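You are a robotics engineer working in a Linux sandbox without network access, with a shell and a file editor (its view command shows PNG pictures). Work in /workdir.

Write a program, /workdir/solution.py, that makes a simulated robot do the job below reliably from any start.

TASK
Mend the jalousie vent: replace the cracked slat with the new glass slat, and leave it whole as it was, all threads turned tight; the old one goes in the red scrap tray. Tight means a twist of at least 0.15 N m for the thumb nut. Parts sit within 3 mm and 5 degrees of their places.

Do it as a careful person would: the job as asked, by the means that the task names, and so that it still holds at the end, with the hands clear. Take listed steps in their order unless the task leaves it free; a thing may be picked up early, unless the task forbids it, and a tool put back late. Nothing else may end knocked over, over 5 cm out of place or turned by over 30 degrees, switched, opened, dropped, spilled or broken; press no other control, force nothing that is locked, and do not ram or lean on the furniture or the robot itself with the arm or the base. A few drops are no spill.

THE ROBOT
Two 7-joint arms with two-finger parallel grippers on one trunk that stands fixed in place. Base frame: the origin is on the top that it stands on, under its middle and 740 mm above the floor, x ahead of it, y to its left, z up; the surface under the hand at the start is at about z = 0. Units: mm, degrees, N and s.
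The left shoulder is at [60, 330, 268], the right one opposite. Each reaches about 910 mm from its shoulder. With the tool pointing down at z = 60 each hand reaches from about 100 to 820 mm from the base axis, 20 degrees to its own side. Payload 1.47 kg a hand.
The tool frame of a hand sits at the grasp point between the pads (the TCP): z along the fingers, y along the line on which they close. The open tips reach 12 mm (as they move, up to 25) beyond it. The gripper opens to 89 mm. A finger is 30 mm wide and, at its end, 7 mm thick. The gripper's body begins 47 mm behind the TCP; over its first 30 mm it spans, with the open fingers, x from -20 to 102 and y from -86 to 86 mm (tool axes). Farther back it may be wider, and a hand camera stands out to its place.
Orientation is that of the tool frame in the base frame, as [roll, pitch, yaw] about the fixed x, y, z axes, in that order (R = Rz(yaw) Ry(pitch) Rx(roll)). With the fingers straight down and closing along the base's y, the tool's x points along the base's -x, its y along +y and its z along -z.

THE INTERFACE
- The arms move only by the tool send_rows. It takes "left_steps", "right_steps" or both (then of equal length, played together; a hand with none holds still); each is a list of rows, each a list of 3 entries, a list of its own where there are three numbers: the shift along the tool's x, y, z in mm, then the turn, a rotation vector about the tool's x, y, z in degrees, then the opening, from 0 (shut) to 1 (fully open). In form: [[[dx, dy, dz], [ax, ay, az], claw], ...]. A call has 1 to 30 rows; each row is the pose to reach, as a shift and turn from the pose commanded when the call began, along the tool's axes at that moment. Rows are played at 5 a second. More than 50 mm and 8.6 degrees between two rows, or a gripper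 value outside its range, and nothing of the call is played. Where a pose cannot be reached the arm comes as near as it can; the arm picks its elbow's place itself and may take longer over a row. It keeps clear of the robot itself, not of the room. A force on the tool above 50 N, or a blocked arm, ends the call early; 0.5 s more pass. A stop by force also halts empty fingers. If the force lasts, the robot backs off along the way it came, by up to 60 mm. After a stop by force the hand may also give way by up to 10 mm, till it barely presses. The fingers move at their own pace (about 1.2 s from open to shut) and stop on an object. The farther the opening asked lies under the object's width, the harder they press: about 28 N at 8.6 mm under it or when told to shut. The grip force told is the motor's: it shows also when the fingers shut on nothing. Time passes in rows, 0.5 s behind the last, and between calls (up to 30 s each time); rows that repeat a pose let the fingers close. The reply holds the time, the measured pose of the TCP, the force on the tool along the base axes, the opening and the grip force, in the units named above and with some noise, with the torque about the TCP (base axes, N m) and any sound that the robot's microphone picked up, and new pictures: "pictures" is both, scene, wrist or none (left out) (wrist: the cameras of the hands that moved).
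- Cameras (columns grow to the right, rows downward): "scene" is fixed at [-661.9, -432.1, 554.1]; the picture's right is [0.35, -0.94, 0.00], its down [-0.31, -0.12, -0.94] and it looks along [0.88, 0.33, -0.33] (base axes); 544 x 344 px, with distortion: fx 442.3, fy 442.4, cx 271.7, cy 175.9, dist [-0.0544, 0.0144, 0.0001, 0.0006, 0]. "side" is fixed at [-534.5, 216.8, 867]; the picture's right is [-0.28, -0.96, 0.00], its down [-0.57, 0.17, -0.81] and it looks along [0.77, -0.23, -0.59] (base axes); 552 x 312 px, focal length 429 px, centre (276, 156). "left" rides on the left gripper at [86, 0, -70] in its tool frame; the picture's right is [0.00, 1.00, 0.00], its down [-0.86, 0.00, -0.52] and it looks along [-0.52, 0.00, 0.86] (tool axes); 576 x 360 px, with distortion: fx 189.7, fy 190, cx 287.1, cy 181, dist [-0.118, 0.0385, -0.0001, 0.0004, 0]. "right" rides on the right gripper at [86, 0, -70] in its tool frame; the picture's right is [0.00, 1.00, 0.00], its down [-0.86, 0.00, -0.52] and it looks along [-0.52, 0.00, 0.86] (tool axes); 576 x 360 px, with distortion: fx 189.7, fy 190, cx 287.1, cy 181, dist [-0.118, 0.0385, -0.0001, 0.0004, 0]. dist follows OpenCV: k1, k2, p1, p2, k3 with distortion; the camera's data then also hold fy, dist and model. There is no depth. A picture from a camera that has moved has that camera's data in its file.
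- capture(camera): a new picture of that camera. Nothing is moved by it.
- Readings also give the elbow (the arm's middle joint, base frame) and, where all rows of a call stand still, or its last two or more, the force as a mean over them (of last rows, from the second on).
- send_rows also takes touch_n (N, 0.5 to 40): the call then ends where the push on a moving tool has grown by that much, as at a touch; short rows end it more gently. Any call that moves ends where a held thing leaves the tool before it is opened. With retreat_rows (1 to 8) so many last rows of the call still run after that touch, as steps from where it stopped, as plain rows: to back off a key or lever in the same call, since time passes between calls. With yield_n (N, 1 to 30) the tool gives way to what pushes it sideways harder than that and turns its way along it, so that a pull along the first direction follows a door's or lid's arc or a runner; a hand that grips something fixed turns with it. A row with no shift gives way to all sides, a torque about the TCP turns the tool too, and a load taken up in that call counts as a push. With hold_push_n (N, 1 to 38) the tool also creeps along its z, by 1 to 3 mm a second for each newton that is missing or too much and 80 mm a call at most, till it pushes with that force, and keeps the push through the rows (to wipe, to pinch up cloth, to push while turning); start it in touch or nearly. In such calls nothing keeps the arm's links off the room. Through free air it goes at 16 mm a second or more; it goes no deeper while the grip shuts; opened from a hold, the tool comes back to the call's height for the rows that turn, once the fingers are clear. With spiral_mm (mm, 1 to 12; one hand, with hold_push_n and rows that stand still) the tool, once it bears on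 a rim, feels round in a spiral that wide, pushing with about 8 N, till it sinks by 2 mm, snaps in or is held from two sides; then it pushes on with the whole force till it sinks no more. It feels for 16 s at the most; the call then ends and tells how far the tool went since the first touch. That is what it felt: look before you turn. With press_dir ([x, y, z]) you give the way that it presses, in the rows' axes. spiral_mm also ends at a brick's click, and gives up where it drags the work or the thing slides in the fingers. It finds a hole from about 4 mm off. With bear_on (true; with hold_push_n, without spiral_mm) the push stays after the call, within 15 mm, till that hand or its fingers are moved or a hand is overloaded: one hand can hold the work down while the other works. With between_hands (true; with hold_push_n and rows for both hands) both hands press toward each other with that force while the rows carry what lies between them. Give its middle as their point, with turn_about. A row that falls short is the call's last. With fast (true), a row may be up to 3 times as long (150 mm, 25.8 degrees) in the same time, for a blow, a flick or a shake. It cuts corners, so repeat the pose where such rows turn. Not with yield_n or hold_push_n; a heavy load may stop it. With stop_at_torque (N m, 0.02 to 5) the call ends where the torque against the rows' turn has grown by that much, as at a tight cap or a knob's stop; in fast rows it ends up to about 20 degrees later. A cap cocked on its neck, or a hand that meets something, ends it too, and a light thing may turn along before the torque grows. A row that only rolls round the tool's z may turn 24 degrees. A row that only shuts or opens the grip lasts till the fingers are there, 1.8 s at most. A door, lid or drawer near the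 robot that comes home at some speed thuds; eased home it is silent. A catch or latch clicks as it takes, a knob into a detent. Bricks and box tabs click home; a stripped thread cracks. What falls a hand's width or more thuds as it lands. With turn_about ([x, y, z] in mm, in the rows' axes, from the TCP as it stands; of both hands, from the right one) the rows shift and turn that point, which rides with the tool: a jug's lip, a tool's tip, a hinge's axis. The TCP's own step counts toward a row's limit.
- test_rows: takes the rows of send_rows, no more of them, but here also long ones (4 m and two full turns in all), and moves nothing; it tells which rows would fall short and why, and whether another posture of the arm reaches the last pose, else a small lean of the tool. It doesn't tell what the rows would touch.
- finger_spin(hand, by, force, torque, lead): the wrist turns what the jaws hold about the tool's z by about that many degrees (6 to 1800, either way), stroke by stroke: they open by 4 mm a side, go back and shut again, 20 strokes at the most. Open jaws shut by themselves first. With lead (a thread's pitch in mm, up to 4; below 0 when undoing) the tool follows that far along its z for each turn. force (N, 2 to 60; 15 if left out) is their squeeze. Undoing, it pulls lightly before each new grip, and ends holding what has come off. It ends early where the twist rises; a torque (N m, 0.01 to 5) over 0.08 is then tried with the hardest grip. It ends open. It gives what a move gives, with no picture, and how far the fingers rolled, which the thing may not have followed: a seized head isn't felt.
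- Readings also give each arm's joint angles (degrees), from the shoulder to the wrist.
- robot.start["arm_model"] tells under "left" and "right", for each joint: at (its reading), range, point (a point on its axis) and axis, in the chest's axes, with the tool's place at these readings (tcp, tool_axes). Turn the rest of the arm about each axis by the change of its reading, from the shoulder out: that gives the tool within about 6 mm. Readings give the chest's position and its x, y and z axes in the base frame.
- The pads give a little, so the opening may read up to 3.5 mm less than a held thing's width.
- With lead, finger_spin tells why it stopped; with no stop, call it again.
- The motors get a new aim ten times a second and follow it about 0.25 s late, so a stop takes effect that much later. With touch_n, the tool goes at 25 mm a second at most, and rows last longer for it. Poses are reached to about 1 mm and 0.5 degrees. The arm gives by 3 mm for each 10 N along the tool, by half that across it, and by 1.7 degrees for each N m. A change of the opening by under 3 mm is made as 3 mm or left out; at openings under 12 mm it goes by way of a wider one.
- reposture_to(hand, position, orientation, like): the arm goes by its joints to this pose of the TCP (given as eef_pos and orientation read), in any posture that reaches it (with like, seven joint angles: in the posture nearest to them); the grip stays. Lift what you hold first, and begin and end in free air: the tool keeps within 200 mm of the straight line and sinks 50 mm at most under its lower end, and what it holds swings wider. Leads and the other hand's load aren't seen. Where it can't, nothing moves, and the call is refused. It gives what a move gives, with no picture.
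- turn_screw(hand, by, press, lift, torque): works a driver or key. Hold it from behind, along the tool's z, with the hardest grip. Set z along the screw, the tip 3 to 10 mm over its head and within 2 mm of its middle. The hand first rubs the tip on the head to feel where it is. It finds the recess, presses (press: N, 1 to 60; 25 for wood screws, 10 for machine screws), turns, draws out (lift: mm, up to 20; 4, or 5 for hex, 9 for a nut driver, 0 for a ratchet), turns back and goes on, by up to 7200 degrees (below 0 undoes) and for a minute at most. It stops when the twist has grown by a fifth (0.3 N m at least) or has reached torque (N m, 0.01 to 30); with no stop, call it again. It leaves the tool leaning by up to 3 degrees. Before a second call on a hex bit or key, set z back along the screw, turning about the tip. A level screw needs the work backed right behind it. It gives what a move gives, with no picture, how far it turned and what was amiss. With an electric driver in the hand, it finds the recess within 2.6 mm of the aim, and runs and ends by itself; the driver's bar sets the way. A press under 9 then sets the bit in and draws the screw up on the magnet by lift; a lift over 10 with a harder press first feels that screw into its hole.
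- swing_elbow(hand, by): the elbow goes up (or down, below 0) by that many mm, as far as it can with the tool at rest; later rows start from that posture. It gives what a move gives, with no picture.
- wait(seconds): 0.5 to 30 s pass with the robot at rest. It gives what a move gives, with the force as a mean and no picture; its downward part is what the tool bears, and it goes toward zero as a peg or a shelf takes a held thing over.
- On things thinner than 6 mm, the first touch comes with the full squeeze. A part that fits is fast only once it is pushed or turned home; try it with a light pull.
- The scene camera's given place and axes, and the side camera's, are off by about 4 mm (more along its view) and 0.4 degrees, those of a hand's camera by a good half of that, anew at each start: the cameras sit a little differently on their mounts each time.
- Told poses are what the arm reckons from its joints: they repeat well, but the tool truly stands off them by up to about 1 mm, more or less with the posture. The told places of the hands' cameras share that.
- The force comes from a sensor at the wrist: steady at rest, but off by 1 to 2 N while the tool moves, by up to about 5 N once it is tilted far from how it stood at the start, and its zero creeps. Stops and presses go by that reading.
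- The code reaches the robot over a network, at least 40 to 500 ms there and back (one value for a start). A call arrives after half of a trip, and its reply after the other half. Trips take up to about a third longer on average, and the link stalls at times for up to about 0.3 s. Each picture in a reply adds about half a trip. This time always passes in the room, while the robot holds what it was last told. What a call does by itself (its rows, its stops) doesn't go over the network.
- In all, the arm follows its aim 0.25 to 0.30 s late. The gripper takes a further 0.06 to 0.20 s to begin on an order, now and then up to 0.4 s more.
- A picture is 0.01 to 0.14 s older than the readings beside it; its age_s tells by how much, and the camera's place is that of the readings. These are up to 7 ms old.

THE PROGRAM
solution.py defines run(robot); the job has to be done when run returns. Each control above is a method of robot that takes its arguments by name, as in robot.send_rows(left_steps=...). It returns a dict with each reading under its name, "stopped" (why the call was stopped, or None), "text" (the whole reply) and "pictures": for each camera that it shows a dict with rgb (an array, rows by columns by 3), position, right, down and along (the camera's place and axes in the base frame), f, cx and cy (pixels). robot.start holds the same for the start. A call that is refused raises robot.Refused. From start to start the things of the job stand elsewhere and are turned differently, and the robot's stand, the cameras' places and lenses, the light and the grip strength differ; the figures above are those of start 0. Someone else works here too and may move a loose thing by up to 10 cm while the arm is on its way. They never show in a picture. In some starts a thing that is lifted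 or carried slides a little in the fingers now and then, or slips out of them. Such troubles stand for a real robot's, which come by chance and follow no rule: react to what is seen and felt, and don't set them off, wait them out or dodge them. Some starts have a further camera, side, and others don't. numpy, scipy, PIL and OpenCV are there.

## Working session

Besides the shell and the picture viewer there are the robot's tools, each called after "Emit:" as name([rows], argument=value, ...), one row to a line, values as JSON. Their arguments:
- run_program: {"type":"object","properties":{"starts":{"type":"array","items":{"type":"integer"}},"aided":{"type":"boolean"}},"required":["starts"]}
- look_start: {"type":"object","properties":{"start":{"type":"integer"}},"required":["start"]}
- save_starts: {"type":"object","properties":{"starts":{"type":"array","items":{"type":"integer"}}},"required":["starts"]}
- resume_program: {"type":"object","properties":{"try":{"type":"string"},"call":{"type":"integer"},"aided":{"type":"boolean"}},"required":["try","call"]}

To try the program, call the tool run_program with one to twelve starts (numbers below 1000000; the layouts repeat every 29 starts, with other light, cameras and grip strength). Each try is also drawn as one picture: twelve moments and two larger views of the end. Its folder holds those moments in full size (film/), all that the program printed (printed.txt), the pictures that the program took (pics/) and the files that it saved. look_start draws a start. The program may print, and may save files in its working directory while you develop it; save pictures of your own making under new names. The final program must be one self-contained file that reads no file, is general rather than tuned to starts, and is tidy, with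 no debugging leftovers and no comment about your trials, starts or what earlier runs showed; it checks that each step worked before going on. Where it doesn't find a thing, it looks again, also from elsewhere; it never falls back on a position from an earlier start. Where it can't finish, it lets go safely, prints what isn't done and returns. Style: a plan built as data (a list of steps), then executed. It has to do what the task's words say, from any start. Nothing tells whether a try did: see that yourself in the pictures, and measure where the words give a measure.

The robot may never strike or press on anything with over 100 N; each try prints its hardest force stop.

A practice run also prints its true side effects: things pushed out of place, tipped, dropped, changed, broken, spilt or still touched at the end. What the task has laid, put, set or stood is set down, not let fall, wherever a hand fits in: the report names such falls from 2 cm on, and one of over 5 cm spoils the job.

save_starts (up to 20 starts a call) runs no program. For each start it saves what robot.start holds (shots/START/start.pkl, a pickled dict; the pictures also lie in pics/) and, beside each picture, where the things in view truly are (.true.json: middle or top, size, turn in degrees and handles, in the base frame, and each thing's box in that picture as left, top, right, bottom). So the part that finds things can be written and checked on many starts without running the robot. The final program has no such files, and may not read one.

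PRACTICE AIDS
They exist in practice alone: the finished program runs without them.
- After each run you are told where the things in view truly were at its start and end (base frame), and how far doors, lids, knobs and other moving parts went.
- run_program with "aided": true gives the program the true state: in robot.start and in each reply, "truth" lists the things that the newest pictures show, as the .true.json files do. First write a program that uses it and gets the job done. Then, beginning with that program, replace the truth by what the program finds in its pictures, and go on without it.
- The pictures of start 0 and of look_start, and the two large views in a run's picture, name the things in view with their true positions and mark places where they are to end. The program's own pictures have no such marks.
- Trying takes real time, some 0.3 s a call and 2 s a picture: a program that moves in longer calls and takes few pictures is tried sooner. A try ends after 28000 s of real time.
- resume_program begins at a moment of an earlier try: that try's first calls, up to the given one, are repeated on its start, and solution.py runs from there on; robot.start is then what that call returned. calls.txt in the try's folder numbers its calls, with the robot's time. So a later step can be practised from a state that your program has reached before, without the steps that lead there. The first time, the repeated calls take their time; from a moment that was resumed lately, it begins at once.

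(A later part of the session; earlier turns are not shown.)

Emit:
run_program(starts=[185,193,206,207,200,189,196,190], aided=true)

```text
start 185: the program ran to its end; ended at 1023 s after 599 calls; force stops 0; side effects: none; picture: runs/028_start185/film.png
truly, at the start (base frame, mm): jalousie frame middle [302.0, 193.0, 53.0], turned -31.0 degrees; glass slat middle [233.0, 235.0, 44.0], turned -31.0 degrees; glass slat middle [280.0, 207.0, 44.0], turned -31.0 degrees; glass slat middle [326.0, 430.0, 48.0], turned -121.0 degrees; glass slat middle [374.0, 149.0, 44.0], turned -31.0 degrees; keeper bar middle [302.0, 193.0, 87.0], turned -31.0 degrees; thumb nut middle [178.0, 269.0, 100.0], turned -31.0 degrees; thumb nut middle [426.0, 118.0, 100.0], turned -31.0 degrees; cracked slat middle [327.0, 178.0, 44.0], turned -31.0 degrees; red scrap tray top [464.0, -277.0, 4.0], turned -125.0 degrees; slat holder middle [326.0, 430.0, 17.0], turned -121.0 degrees; leaflet middle [646.0, 152.0, 133.0], turned -102.0 degrees; scrap tray middle [464.0, -277.0, 18.0], turned -125.0 degrees
truly, at the end (base frame, mm): jalousie frame middle [301.0, 192.0, 53.0], turned -31.0 degrees; glass slat middle [232.0, 234.0, 44.0], turned -31.0 degrees; glass slat middle [279.0, 206.0, 44.0], turned -31.0 degrees; glass slat middle [326.0, 177.0, 44.0], turned -31.0 degrees; glass slat middle [373.0, 149.0, 44.0], turned -31.0 degrees; keeper bar middle [302.0, 193.0, 86.0], turned -31.0 degrees; thumb nut middle [177.0, 268.0, 100.0], turned 99.0 degrees; thumb nut middle [425.0, 117.0, 100.0], turned -104.0 degrees; cracked slat middle [462.0, -283.0, 7.0], turned 56.0 degrees; red scrap tray top [464.0, -277.0, 4.0], turned -125.0 degrees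; leaflet middle [646.0, 152.0, 133.0], turned -102.0 degrees; scrap tray middle [464.0, -277.0, 18.0], turned -125.0 degrees

start 193: the program ran to its end; ended at 133 s after 93 calls; force stops 0; side effects: none; picture: runs/028_start193/film.png
truly, at the start (base frame, mm): jalousie frame middle [275.0, 207.0, 53.0], turned -76.0 degrees; glass slat middle [256.0, 285.0, 44.0], turned -76.0 degrees; glass slat middle [269.0, 232.0, 44.0], turned -76.0 degrees; glass slat middle [251.0, 518.0, 48.0], turned -126.0 degrees; glass slat middle [295.0, 125.0, 44.0], turned -76.0 degrees; keeper bar middle [275.0, 207.0, 87.0], turned -76.0 degrees; thumb nut middle [241.0, 348.0, 100.0], turned -76.0 degrees; thumb nut middle [310.0, 66.0, 100.0], turned -76.0 degrees; cracked slat middle [282.0, 179.0, 44.0], turned -76.0 degrees; red scrap tray top [291.0, -231.0, 4.0], turned -104.0 degrees; leaflet middle [618.0, 180.0, 133.0], turned -90.0 degrees; slat holder middle [251.0, 518.0, 17.0], turned -126.0 degrees; scrap tray middle [291.0, -231.0, 18.0], turned -104.0 degrees
truly, at the end (base frame, mm): jalousie frame middle [275.0, 207.0, 53.0], turned -76.0 degrees; glass slat middle [256.0, 285.0, 44.0], turned -76.0 degrees; glass slat middle [269.0, 232.0, 44.0], turned -76.0 degrees; glass slat middle [251.0, 518.0, 48.0], turned -126.0 degrees; glass slat middle [295.0, 125.0, 44.0], turned -76.0 degrees; keeper bar middle [275.0, 207.0, 87.0], turned -76.0 degrees; thumb nut middle [241.0, 348.0, 100.0], turned -76.0 degrees; thumb nut middle [310.0, 66.0, 100.0], turned -76.0 degrees; cracked slat middle [282.0, 179.0, 44.0], turned -76.0 degrees; red scrap tray top [291.0, -231.0, 4.0], turned -104.0 degrees; leaflet middle [618.0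, 180.0, 133.0], turned -90.0 degrees
  trouble: neither hand can take the first nut as it lies
Not done: undo the first thumb nut; undo the second thumb nut; take th

start 206: the program ran to its end; ended at 844 s after 462 calls; force stops 0; side effects: none; picture: runs/028_start206/film.png
truly, at the start (base frame, mm): jalousie frame middle [305.0, -164.0, 53.0], turned -60.0 degrees; glass slat middle [264.0, -94.0, 44.0], turned -60.0 degrees; glass slat middle [292.0, -142.0, 44.0], turned -60.0 degrees; glass slat middle [150.0, 34.0, 48.0], turned -42.0 degrees; glass slat middle [347.0, -237.0, 44.0], turned -60.0 degrees; keeper bar middle [305.0, -164.0, 87.0], turned -60.0 degrees; thumb nut middle [232.0, -38.0, 100.0], turned -60.0 degrees; thumb nut middle [377.0, -290.0, 100.0], turned -60.0 degrees; cracked slat middle [319.0, -189.0, 44.0], turned -60.0 degrees; red scrap tray top [572.0, -539.0, 4.0], turned -79.0 degrees; leaflet middle [553.0, -61.0, 133.0], turned -45.0 degrees; scrap tray middle [572.0, -539.0, 18.0], turned -79.0 degrees; slat holder middle [150.0, 34.0, 17.0], turned -42.0 degrees
truly, at the end (base frame, mm): jalousie frame middle [303.0, -165.0, 53.0], turned -60.0 degrees; glass slat middle [263.0, -95.0, 44.0], turned -60.0 degrees; glass slat middle [290.0, -142.0, 44.0], turned -60.0 degrees; glass slat middle [319.0, -190.0, 44.0], turned -60.0 degrees; glass slat middle [346.0, -237.0, 44.0], turned -60.0 degrees; keeper bar middle [303.0, -164.0, 86.0], turned -59.0 degrees; thumb nut middle [230.0, -40.0, 100.0], turned -106.0 degrees; thumb nut middle [377.0, -290.0, 100.0], turned -36.0 degrees; cracked slat middle [590.0, -547.0, 7.0], turned 102.0 degrees; red scrap tray top [573.0, -539.0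, 4.0], turned -79.0 degrees; leaflet middle [553.0, -61.0, 133.0], turned -45.0 degrees
  trouble: the keeper bar has slid in the fingers
  trouble: the keeper bar can't be put there as it is held
  trouble: the keeper bar has to be taken anew

start 207: the program ran to its end; ended at 1728 s after 776 calls; force stops 0; side effects: none; picture: runs/028_start207/film.png
truly, at the start (base frame, mm): jalousie frame middle [554.0, -101.0, 53.0], turned -8.0 degrees; glass slat middle [474.0, -89.0, 44.0], turned -8.0 degrees; glass slat middle [529.0, -97.0, 44.0], turned -8.0 degrees; glass slat middle [246.0, -72.0, 48.0], turned -5.0 degrees; glass slat middle [638.0, -113.0, 44.0], turned -8.0 degrees; keeper bar middle [554.0, -101.0, 87.0], turned -8.0 degrees; thumb nut middle [411.0, -80.0, 100.0], turned -8.0 degrees; thumb nut middle [698.0, -121.0, 100.0], turned -8.0 degrees; cracked slat middle [583.0, -105.0, 44.0], turned -8.0 degrees; red scrap tray top [871.0, 157.0, 4.0], turned 6.0 degrees; leaflet middle [446.0, 296.0, 133.0], turned -5.0 degrees; slat holder middle [246.0, -72.0, 17.0], turned -5.0 degrees
truly, at the end (base frame, mm): jalousie frame middle [552.0, -102.0, 53.0], turned -9.0 degrees; glass slat middle [472.0, -88.0, 44.0], turned -9.0 degrees; glass slat middle [526.0, -97.0, 44.0], turned -9.0 degrees; glass slat middle [581.0, -106.0, 44.0], turned 171.0 degrees; glass slat middle [635.0, -116.0, 44.0], turned -9.0 degrees; keeper bar middle [552.0, -102.0, 86.0], turned -9.0 degrees; thumb nut middle [409.0, -78.0, 100.0], turned 141.0 degrees; thumb nut middle [695.0, -125.0, 100.0], turned 120.0 degrees; cracked slat middle [875.0, 155.0, 7.0], turned 166.0 degrees; red scrap tray top [871.0, 158.0, 4.0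], turned 6.0 degrees; leaflet middle [446.0, 296.0, 133.0], turned -5.0 degrees
  trouble: the first nut slipped out of the fingers
  trouble: the first nut isn't where it was seen
  trouble: the second nut slipped out of the fingers
  trouble: the first nut can't be put there as it is held
  trouble: the first nut doesn't lie as it should

start 200: the program ran to its end; ended at 907 s after 442 calls; force stops 0; side effects: none; picture: runs/028_start200/film.png
truly, at the start (base frame, mm): jalousie frame middle [464.0, 1.0, 53.0], turned 45.0 degrees; glass slat middle [407.0, -56.0, 44.0], turned 45.0 degrees; glass slat middle [446.0, -17.0, 44.0], turned 45.0 degrees; glass slat middle [207.0, 94.0, 48.0], turned -33.0 degrees; glass slat middle [524.0, 61.0, 44.0], turned 45.0 degrees; keeper bar middle [464.0, 1.0, 87.0], turned 45.0 degrees; thumb nut middle [362.0, -101.0, 100.0], turned 45.0 degrees; thumb nut middle [567.0, 104.0, 100.0], turned 45.0 degrees; cracked slat middle [485.0, 22.0, 44.0], turned 45.0 degrees; red scrap tray top [885.0, -65.0, 4.0], turned -23.0 degrees; slat holder middle [207.0, 94.0, 17.0], turned -33.0 degrees; leaflet middle [617.0, 308.0, 133.0], turned -2.0 degrees
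truly, at the end (base frame, mm): jalousie frame middle [464.0, 1.0, 53.0], turned 45.0 degrees; glass slat middle [406.0, -55.0, 44.0], turned 45.0 degrees; glass slat middle [445.0, -17.0, 44.0], turned 45.0 degrees; glass slat middle [485.0, 22.0, 44.0], turned 45.0 degrees; glass slat middle [523.0, 61.0, 44.0], turned 45.0 degrees; keeper bar middle [464.0, 2.0, 86.0], turned 45.0 degrees; thumb nut middle [360.0, -101.0, 100.0], turned -146.0 degrees; thumb nut middle [567.0, 103.0, 100.0], turned -27.0 degrees; cracked slat middle [883.0, -67.0, 7.0], turned -34.0 degrees; red scrap tray top [881.0, -64.0, 4.0], turned -25.0 degrees; leaflet middle [617.0, 308.0, 133.0], turned -2.0 degrees

start 189: the program ran to its end; ended at 831 s after 415 calls; force stops 0; side effects: none; picture: runs/028_start189/film.png
truly, at the start (base frame, mm): jalousie frame middle [452.0, 4.0, 53.0], turned 14.0 degrees; glass slat middle [373.0, -15.0, 44.0], turned 14.0 degrees; glass slat middle [427.0, -2.0, 44.0], turned 14.0 degrees; glass slat middle [202.0, 93.0, 48.0], turned 10.0 degrees; glass slat middle [533.0, 25.0, 44.0], turned 14.0 degrees; keeper bar middle [452.0, 4.0, 87.0], turned 14.0 degrees; thumb nut middle [311.0, -31.0, 100.0], turned 14.0 degrees; thumb nut middle [592.0, 40.0, 100.0], turned 14.0 degrees; cracked slat middle [480.0, 12.0, 44.0], turned 14.0 degrees; red scrap tray top [776.0, 42.0, 4.0], turned 177.0 degrees; leaflet middle [486.0, 310.0, 133.0], turned -6.0 degrees; slat holder middle [202.0, 93.0, 17.0], turned 10.0 degrees; scrap tray middle [776.0, 42.0, 18.0], turned 177.0 degrees
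truly, at the end (base frame, mm): jalousie frame middle [451.0, 4.0, 53.0], turned 14.0 degrees; glass slat middle [373.0, -15.0, 44.0], turned 14.0 degrees; glass slat middle [426.0, -2.0, 44.0], turned 14.0 degrees; glass slat middle [480.0, 10.0, 44.0], turned -166.0 degrees; glass slat middle [533.0, 24.0, 44.0], turned 14.0 degrees; keeper bar middle [451.0, 4.0, 86.0], turned 13.0 degrees; thumb nut middle [310.0, -30.0, 100.0], turned 172.0 degrees; thumb nut middle [592.0, 38.0, 100.0], turned 62.0 degrees; cracked slat middle [779.0, 45.0, 7.0], turned -164.0 degrees; red scrap tray top [776.0, 42.0, 4.0], turned 177.0 degrees; leaflet middle [486.0, 310.0, 133.0], turned -6.0 degrees

start 196: the program ran to its end; ended at 906 s after 415 calls; force stops 0; side effects: none; picture: runs/028_start196/film.png
truly, at the start (base frame, mm): jalousie frame middle [379.0, -154.0, 53.0], turned -34.0 degrees; glass slat middle [312.0, -109.0, 44.0], turned -34.0 degrees; glass slat middle [358.0, -140.0, 44.0], turned -34.0 degrees; glass slat middle [164.0, 81.0, 48.0], turned -59.0 degrees; glass slat middle [449.0, -202.0, 44.0], turned -34.0 degrees; keeper bar middle [379.0, -154.0, 87.0], turned -34.0 degrees; thumb nut middle [259.0, -73.0, 100.0], turned -34.0 degrees; thumb nut middle [499.0, -236.0, 100.0], turned -34.0 degrees; cracked slat middle [403.0, -171.0, 44.0], turned -34.0 degrees; red scrap tray top [606.0, -483.0, 4.0], turned -67.0 degrees; leaflet middle [588.0, 32.0, 133.0], turned -42.0 degrees; scrap tray middle [606.0, -483.0, 18.0], turned -67.0 degrees; slat holder middle [164.0, 81.0, 17.0], turned -59.0 degrees
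truly, at the end (base frame, mm): jalousie frame middle [379.0, -154.0, 53.0], turned -34.0 degrees; glass slat middle [312.0, -109.0, 44.0], turned -34.0 degrees; glass slat middle [358.0, -140.0, 44.0], turned -34.0 degrees; glass slat middle [404.0, -170.0, 44.0], turned -34.0 degrees; glass slat middle [448.0, -202.0, 44.0], turned -34.0 degrees; keeper bar middle [379.0, -154.0, 86.0], turned -34.0 degrees; thumb nut middle [259.0, -72.0, 100.0], turned -140.0 degrees; thumb nut middle [499.0, -237.0, 100.0], turned 164.0 degrees; cracked slat middle [614.0, -491.0, 7.0], turned 120.0 degrees; red scrap tray top [606.0, -483.0, 4.0], turned -67.0 degrees

start 190: the program ran to its end; ended at 899 s after 455 calls; force stops 0; side effects: none; picture: runs/028_start190/film.png
truly, at the start (base frame, mm): jalousie frame middle [517.0, -89.0, 53.0], turned 36.0 degrees; glass slat middle [451.0, -136.0, 44.0], turned 36.0 degrees; glass slat middle [496.0, -104.0, 44.0], turned 36.0 degrees; glass slat middle [259.0, -38.0, 48.0], turned -9.0 degrees; glass slat middle [585.0, -41.0, 44.0], turned 36.0 degrees; keeper bar middle [517.0, -89.0, 87.0], turned 36.0 degrees; thumb nut middle [399.0, -174.0, 100.0], turned 36.0 degrees; thumb nut middle [635.0, -5.0, 100.0], turned 36.0 degrees; cracked slat middle [541.0, -72.0, 44.0], turned 36.0 degrees; red scrap tray top [910.0, 147.0, 4.0], turned -36.0 degrees; leaflet middle [479.0, 323.0, 133.0], turned -2.0 degrees; slat holder middle [259.0, -38.0, 17.0], turned -9.0 degrees
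truly, at the end (base frame, mm): jalousie frame middle [516.0, -87.0, 53.0], turned 35.0 degrees; glass slat middle [450.0, -134.0, 44.0], turned 35.0 degrees; glass slat middle [495.0, -102.0, 44.0], turned 35.0 degrees; glass slat middle [540.0, -71.0, 44.0], turned -145.0 degrees; glass slat middle [585.0, -39.0, 44.0], turned 35.0 degrees; keeper bar middle [517.0, -88.0, 86.0], turned 35.0 degrees; thumb nut middle [397.0, -170.0, 100.0], turned 60.0 degrees; thumb nut middle [635.0, -4.0, 100.0], turned -69.0 degrees; cracked slat middle [923.0, 141.0, 7.0], turned -36.0 degrees; red scrap tray top [911.0, 146.0, 4.0], turned -36.0 degrees; leaflet middle [479.0, 323.0, 133.0], turned -2.0 degrees
  trouble: the first nut slipped out of the fingers
```

```bash
cd /workdir; grep -l leant runs/028*/log.txt; head -45 runs/028_start193/log.txt | cut -c1-170; echo; grep -nE "^##|pick|put |lost@" runs/028_start207/log.txt | cut -c1-170
```

```text
## find the vent, the new slat and the scrap tray
1 t1 l 3x[0.0 0.0 -44.0] -> [391.9 484.2 379.6] F[0.1 -0.1 -0.1] Mz0.00 g88.8  
2 t3 r 3x[0.0 0.1 -58.0] -> [386.7 60.0 379.4] F[-0.2 -0.8 0.2] Mz0.00 g88.8  
3 t7 l REPOSE dq4 -> [562.6 315.8 429.3] F[0.1 0.1 0.1] Mz-0.01 g88.8  
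4 t9 r REPOSE dq1 -> [413.0 92.4 450.8] F[-0.3 -0.4 0.1] Mz0.01 g88.8  
5 t12 r REPOSE dq5 -> [562.3 -317.7 429.8] F[-0.5 -0.3 0.0] Mz0.00 g88.8  
10 t18 l REPOSE dq5 -> [563.5 186.4 460.7] F[1.0 0.3 -0.8] Mz-0.07 g88.8  
12 t21 l REPOSE dq2 -> [562.3 316.6 429.3] F[0.4 0.0 -0.2] Mz-0.01 g88.8  
13 t24 r REPOSE dq6 -> [564.2 -186.6 460.5] F[-0.3 -1.2 1.0] Mz0.00 g88.8  
15 t27 r REPOSE dq2 -> [563.1 -316.7 429.4] F[-0.4 -0.3 -0.4] Mz0.00 g88.8  
   find@14 vent [274.9 206.3 0.0 -76.3] s0.44 n2218 err[-0.1 -0.7 -0.3] tilt0/0
   find@14 scrap tray [290.3 -232.5 0.0 75.6] s0.59 n574 
   find@14 leaflet [616.6 180.2 0.0 -90.5] s0.33 n816 err[-1.4 0.2 -0.5] tilt0/0
   find@14 slat holder [257.0 513.2 0.0 54.5] s0.41 n130 
## stand the leaflet up, should it have toppled
## find what was hidden
## find the cracked slat
16 t46 l REPOSE dq1 -> [465.4 96.2 320.0] F[0.2 0.1 -0.2] Mz0.00 g88.8  
17 t47 l REPOSE dq2 -> [404.6 131.3 200.0] F[0.4 0.0 0.1] Mz0.00 g88.8  
18 t49 l 4x[0.0 0.0 0.0][0 0 -72] -> [404.9 131.2 199.4] F[0.3 0.0 0.0] Mz0.00 g88.8  
20 t52 l 7x[0.0 0.0 0.0][0 0 144] -> [404.6 131.2 199.8] F[0.3 0.0 -0.2] Mz0.00 g88.8  
22 t54 l 4x[0.0 0.0 0.0][0 0 -72] -> [405.1 131.5 200.0] F[0.1 0.1 -0.4] Mz0.00 g88.8  
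   follow@23 vent far d[0.4 0.5 -0.4 0.1] s0.65 n550 f0.00 a0 err[0.5 -1.0 -0.2] tilt0/0
   measure@23 s0.66 n1368 f0.00 a0 err[-0.2 -0.3 -0.1] tilt0/0 mount[0.79 0.39 -0.40 -0.18 -0.07 -0.07]
24 t58 l REPOSE dq3 -> [466.2 96.5 320.2] F[-0.1 0.5 -0.4] Mz0.00 g88.8  
25 t60 l REPOSE dq3 -> [562.6 316.9 429.3] F[0.0 -0.1 -0.3] Mz0.00 g88.8  
26 t62 l REPOSE dq3 -> [472.5 325.5 429.7] F[0.0 0.3 -0.2] Mz0.00 g88.8  
27 t64 r REPOSE dq2 -> [274.7 206.4 199.7] F[-0.2 -0.3 0.4] Mz-0.01 g88.8  
28 t66 r 4x[0.0 0.0 0.0][0 0 -72] -> [274.3 206.6 199.4] F[-0.1 -0.5 0.0] Mz0.00 g88.8  
30 t69 r 7x[0.0 0.0 0.0][0 0 144] -> [274.6 206.5 200.1] F[-0.1 -0.1 -0.1] Mz0.00 g88.8  
32 t71 r 4x[0.0 0.0 0.0][0 0 -72] -> [274.9 206.4 199.9] F[0.0 -0.7 0.1] Mz-0.01 g88.8  
   follow@33 vent far d[-1.2 -0.8 -0.3 -0.4] s0.68 n504 f0.00 a0 err[-1.2 0.6 -0.5] tilt0/0
   measure@33 s0.67 n1677 f0.00 a0 err[-0.7 1.6 -0.3] tilt0/0 mount[1.04 -1.29 -0.55 -0.19 -0.01 -0.03]
   blue [0.0 0.0 158.0 0.0]
## undo the first thumb nut
   find@40 leaflet [616.7 180.6 0.0 -90.5] s0.37 n525 err[-1.3 0.6 -0.5] tilt0/0
   pick None
##   trouble: neither hand can take the first nut as it lies
   find@44 leaflet [616.7 180.6 0.0 -90.5] s0.37 n515 err[-1.3 0.6 -0.5] tilt0/0
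   pick None
##   trouble: neither hand can take the first nut as it lies
   find@48 leaflet [616.7 180.6 0.0 -90.5] s0.37 n521 err[-1.3 0.6 -0.5] tilt0/0
   pick None
##   trouble: neither hand can take the first nut as it lies
   find@52 leaflet [616.7 180.6 0.0 -90.5] s0.37 n525 err[-1.3 0.6 -0.5] tilt0/0

1:## find the vent, the new slat and the scrap tray
14:## stand the leaflet up, should it have toppled
15:## find what was hidden
16:## find the cracked slat
33:## undo the first thumb nut
35:   pick first nut from Stud by left cost0.5 grasp[0 0 28 -0 0 0] way[0.0 0.0 1.0] sweep240
84:   put first nut in Table cost0.2 seat[261.4 -241.2 0.0 -98.1] tilt0 sweep0
86:##   trouble: the first nut slipped out of the fingers
94:   lost@99 first nut [297.7 -252.1 5.4 35.9] s0.37 n126 f0.92 a506 
100:   lost@106 first nut [298.3 -253.0 8.9 161.5] s0.46 n281 f0.93 a497 
101:   pick first nut from Anywhere by left cost6.4 grasp[-8 0 -14 -0 -150 -0] way[0.5 0.1 0.9] sweep0
110:##   trouble: the first nut isn't where it was seen
117:   lost@125 first nut [339.9 -204.4 6.6 -77.5] s0.52 n156 f0.98 a401 err[-0.1 -0.4 -1.6 -0.0] tilt180/179
124:   lost@133 first nut [339.3 -204.4 7.4 60.8] s0.45 n237 f0.94 a447 err[-0.7 -0.4 -0.9 0.0] tilt180/178
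125:   pick first nut from Anywhere by right cost6.4 grasp[-8 0 -14 -0 -150 -0] way[0.5 -0.0 0.9] sweep0
141:   put first nut in Table cost6.9 seat[316.6 87.2 14.0 171.4] tilt90 sweep0
160:   lost@168 first nut [335.2 81.1 7.5 27.7] s0.43 n140 f1.00 a479 err[-0.8 -0.9 -0.3 -0.0] tilt0/1
166:   lost@175 first nut [335.3 81.2 8.0 146.7] s0.48 n280 f1.00 a483 err[-0.7 -0.7 0.2 0.0] tilt0/2
167:## undo the second thumb nut
169:   pick second nut from Stud by right cost0.5 grasp[0 0 28 -0 0 0] way[0.0 0.0 1.0] sweep240
219:   put second nut in Table cost0.7 seat[585.3 -287.4 0.0 -8.6] tilt0 sweep0
222:##   trouble: the second nut slipped out of the fingers
230:   lost@242 second nut [644.7 -299.8 14.3 11.8] s0.54 n130 f0.90 a692 err[-0.2 -1.0 0.3 0.0] tilt90/90
236:   lost@249 second nut [644.4 -299.4 14.8 8.2] s0.47 n164 f0.92 a1272 err[-0.5 -0.7 0.8 0.0] tilt90/88
237:   pick second nut from Anywhere by right cost9.5 grasp[-18 0 21 -0 -65 -0] way[-0.0 -0.0 1.0] sweep0
254:   put second nut in Table cost0.8 seat[611.9 -294.3 3.0 -9.2] tilt0 sweep0
271:   lost@283 second nut [611.3 -295.3 9.6 22.6] s0.44 n100 f0.98 a677 err[-0.7 -0.3 1.9 0.0] tilt0/1
277:   lost@290 second nut [612.7 -295.1 8.2 179.2] s0.31 n126 f0.94 a991 err[0.7 -0.1 0.5 0.0] tilt0/1
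278:## take the keeper bar off
280:   pick keeper bar from Posts by left cost0.1 grasp[-62 0 28 -0 -0 180] way[0.0 0.0 1.0] sweep0
296:   put keeper bar in Table cost0.9 seat[555.8 110.5 0.0 171.0] tilt0 sweep0
306:## lay the cracked slat in the scrap tray
308:   pick cracked slat from Clips by right cost0.8 grasp[-6 0 80 -0 -20 -0] way[0.5 -0.1 0.9] sweep0
325:   put cracked slat in Tray None
353:   put cracked slat in Tray cost0.5 seat[909.3 156.5 6.5 -91.1] tilt52 sweep0
371:## fit the new slat
373:   pick new slat from Holder by right cost0.1 grasp[6 0 80 -0 20 0] way[0.0 0.0 1.0] sweep70
390:   put new slat in Clips cost0.7 seat[562.3 -104.4 12.3 -99.2] tilt31 sweep0
408:## put the keeper bar back
410:   pick keeper bar from Table by right cost0.0 grasp[62 0 28 -0 0 0] way[0.0 0.0 1.0] sweep0
426:   put keeper bar in Posts cost0.0 seat[551.9 -102.3 79.9 -9.2] tilt0 sweep0
444:## tighten the first thumb nut
446:   pick first nut from Table by right cost0.0 grasp[0 0 28 -0 0 0] way[0.0 0.0 1.0] sweep0
462:   put first nut in Stud cost1.1 seat[408.5 -79.0 92.9 20.8] tilt0 sweep240
464:##   trouble: the first nut slipped out of the fingers
471:   lost@489 first nut [298.9 100.4 7.8 -30.7] s0.46 n148 f0.99 a424 err[-0.1 -0.6 -0.5 0.0] tilt180/179
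477:   lost@496 first nut [298.9 100.3 7.3 -102.0] s0.53 n307 f0.99 a437 err[-0.1 -0.7 -0.9 0.0] tilt180/179
478:   pick first nut from Anywhere by right cost6.3 grasp[14 0 -10 -0 125 0] way[0.8 -0.2 0.6] sweep0
479:   pick first nut from Anywhere by right cost6.3 grasp[14 0 -10 -0 125 0] way[0.8 -0.2 0.6] sweep0
495:   put first nut in Stud None
496:##   trouble: the first nut can't be put there as it is held
500:   put first nut in Table cost5.3 seat[346.8 83.1 14.0 -9.3] tilt90 sweep0
502:##   trouble: the first nut slipped out of the fingers
510:   lost@530 first nut [368.8 96.7 8.1 -177.8] s0.70 n201 f1.00 a340 err[-0.2 -0.3 -0.1 -0.0] tilt180/179
517:   lost@538 first nut [369.0 96.9 8.2 70.0] s0.46 n281 f1.00 a446 err[-0.0 -0.1 -0.1 0.0] tilt180/178
518:   pick first nut from Anywhere by left cost6.2 grasp[-8 0 -14 -0 -150 -0] way[0.5 -0.1 0.9] sweep0
519:   pick first nut from Anywhere by left cost6.2 grasp[-8 0 -14 -0 -150 -0] way[0.5 -0.1 0.9] sweep0
532:   put first nut in Stud None
533:##   trouble: the first nut can't be put there as it is held
537:   put first nut in Table cost6.8 seat[603.3 71.9 14.0 -9.3] tilt90 sweep0
555:   lost@575 first nut [610.4 77.2 14.4 84.4] s0.49 n158 f0.78 a316 err[0.6 -0.8 0.4 0.0] tilt90/91
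561:   lost@582 first nut [610.6 77.0 14.8 82.7] s0.62 n379 f0.86 a362 err[0.8 -1.0 0.8 0.0] tilt90/90
562:##   trouble: the first nut doesn't lie as it should
570:   lost@594 first nut [609.7 77.8 13.1 75.4] s0.24 n74 f0.41 a188 err[-0.0 -0.2 -0.9 -0.0] tilt90/91
576:   lost@601 first nut [610.1 77.1 13.9 80.6] s0.35 n226 f0.70 a306 err[0.4 -0.9 -0.1 -0.0] tilt90/90
577:   pick first nut from Anywhere by right cost7.2 grasp[17 0 10 -0 90 0] way[-0.0 -0.0 1.0] sweep0
578:   pick first nut from Anywhere by right cost7.2 grasp[17 0 10 -0 90 0] way[-0.0 -0.0 1.0] sweep0
594:   put first nut in Stud None
595:##   trouble: the first nut can't be put there as it is held
599:   put first nut in Table cost3.6 seat[573.7 76.6 12.0 170.8] tilt55 sweep0
615:   lost@639 first nut [569.1 78.4 8.8 -136.6] s0.47 n150 f0.99 a470 err[0.1 -0.6 1.0 -0.0] tilt0/1
621:   lost@646 first nut [569.1 78.1 9.0 146.8] s0.55 n314 f1.00 a464 err[0.1 -0.9 1.2 -0.0] tilt0/1
622:##   trouble: the first nut has to be taken anew
624:   pick first nut from Table by left cost0.3 grasp[0 0 28 -0 0 0] way[0.0 0.0 1.0] sweep0
641:   put first nut in Stud cost1.6 seat[408.0 -79.3 92.5 -9.2] tilt0 sweep168
692:## tighten the second thumb nut
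694:   pick second nut from Table by right cost0.0 grasp[0 0 28 -0 0 0] way[0.0 0.0 1.0] sweep0
711:   put second nut in Stud cost0.5 seat[695.0 -124.9 92.7 -9.1] tilt0 sweep240
756:## The vent is mended.
```

```bash
cd /workdir; ls; wc -l src/*; cat dev/t_state.py
```

```text
__pycache__
build.sh
dev
lay.py
lay2.py
pics
runs
shots
solution.py
src
start0
view
    11 src/00_head.py
    93 src/10_geometry.py
    77 src/20_views.py
   108 src/22_shapes.py
   187 src/24_fit.py
   138 src/26_things.py
   155 src/28_scene.py
    98 src/30_arm.py
   156 src/32_hand.py
   234 src/40_planner.py
   314 src/50_places.py
   548 src/60_worker.py
  2119 total
exec(open('/workdir/dev/t_why.py').read().split("if __name__")[0])
def state(run,tag):
    """Worker with the things as logged at that picture."""
    w=world(int(run.split('start')[1])%29); l=[l for l in pickle.load(open(f'runs/{run}/log.pkl','rb')) if l['tag']==str(tag)][0]
    sc=w.scene; by={t.name:t for t in sc.things}; by.update(w.hands)
    for h in w.hands.values(): setj(h,vec(*l['read'][h.name+'_joint angles'])); h.gap=l['read'][h.name+'_finger_gap']
    for t,(n,local,b) in zip(sc.things,l['things']):
        t.local,t.bearer=local,by.get(b)
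        if b is None and isinstance(t.kind,Part): t.place=Anywhere(sc)
        if b in HANDS: w.hand=by[b]; w.hand.load=t
    return w,l
def picks(part): return [lane for seat,cost in part.kind.either_way(part.pose) for grasp,_ in part.place.grasps(part) for lane in part.place.lanes_out(part,seat,grasp,cost)]
```

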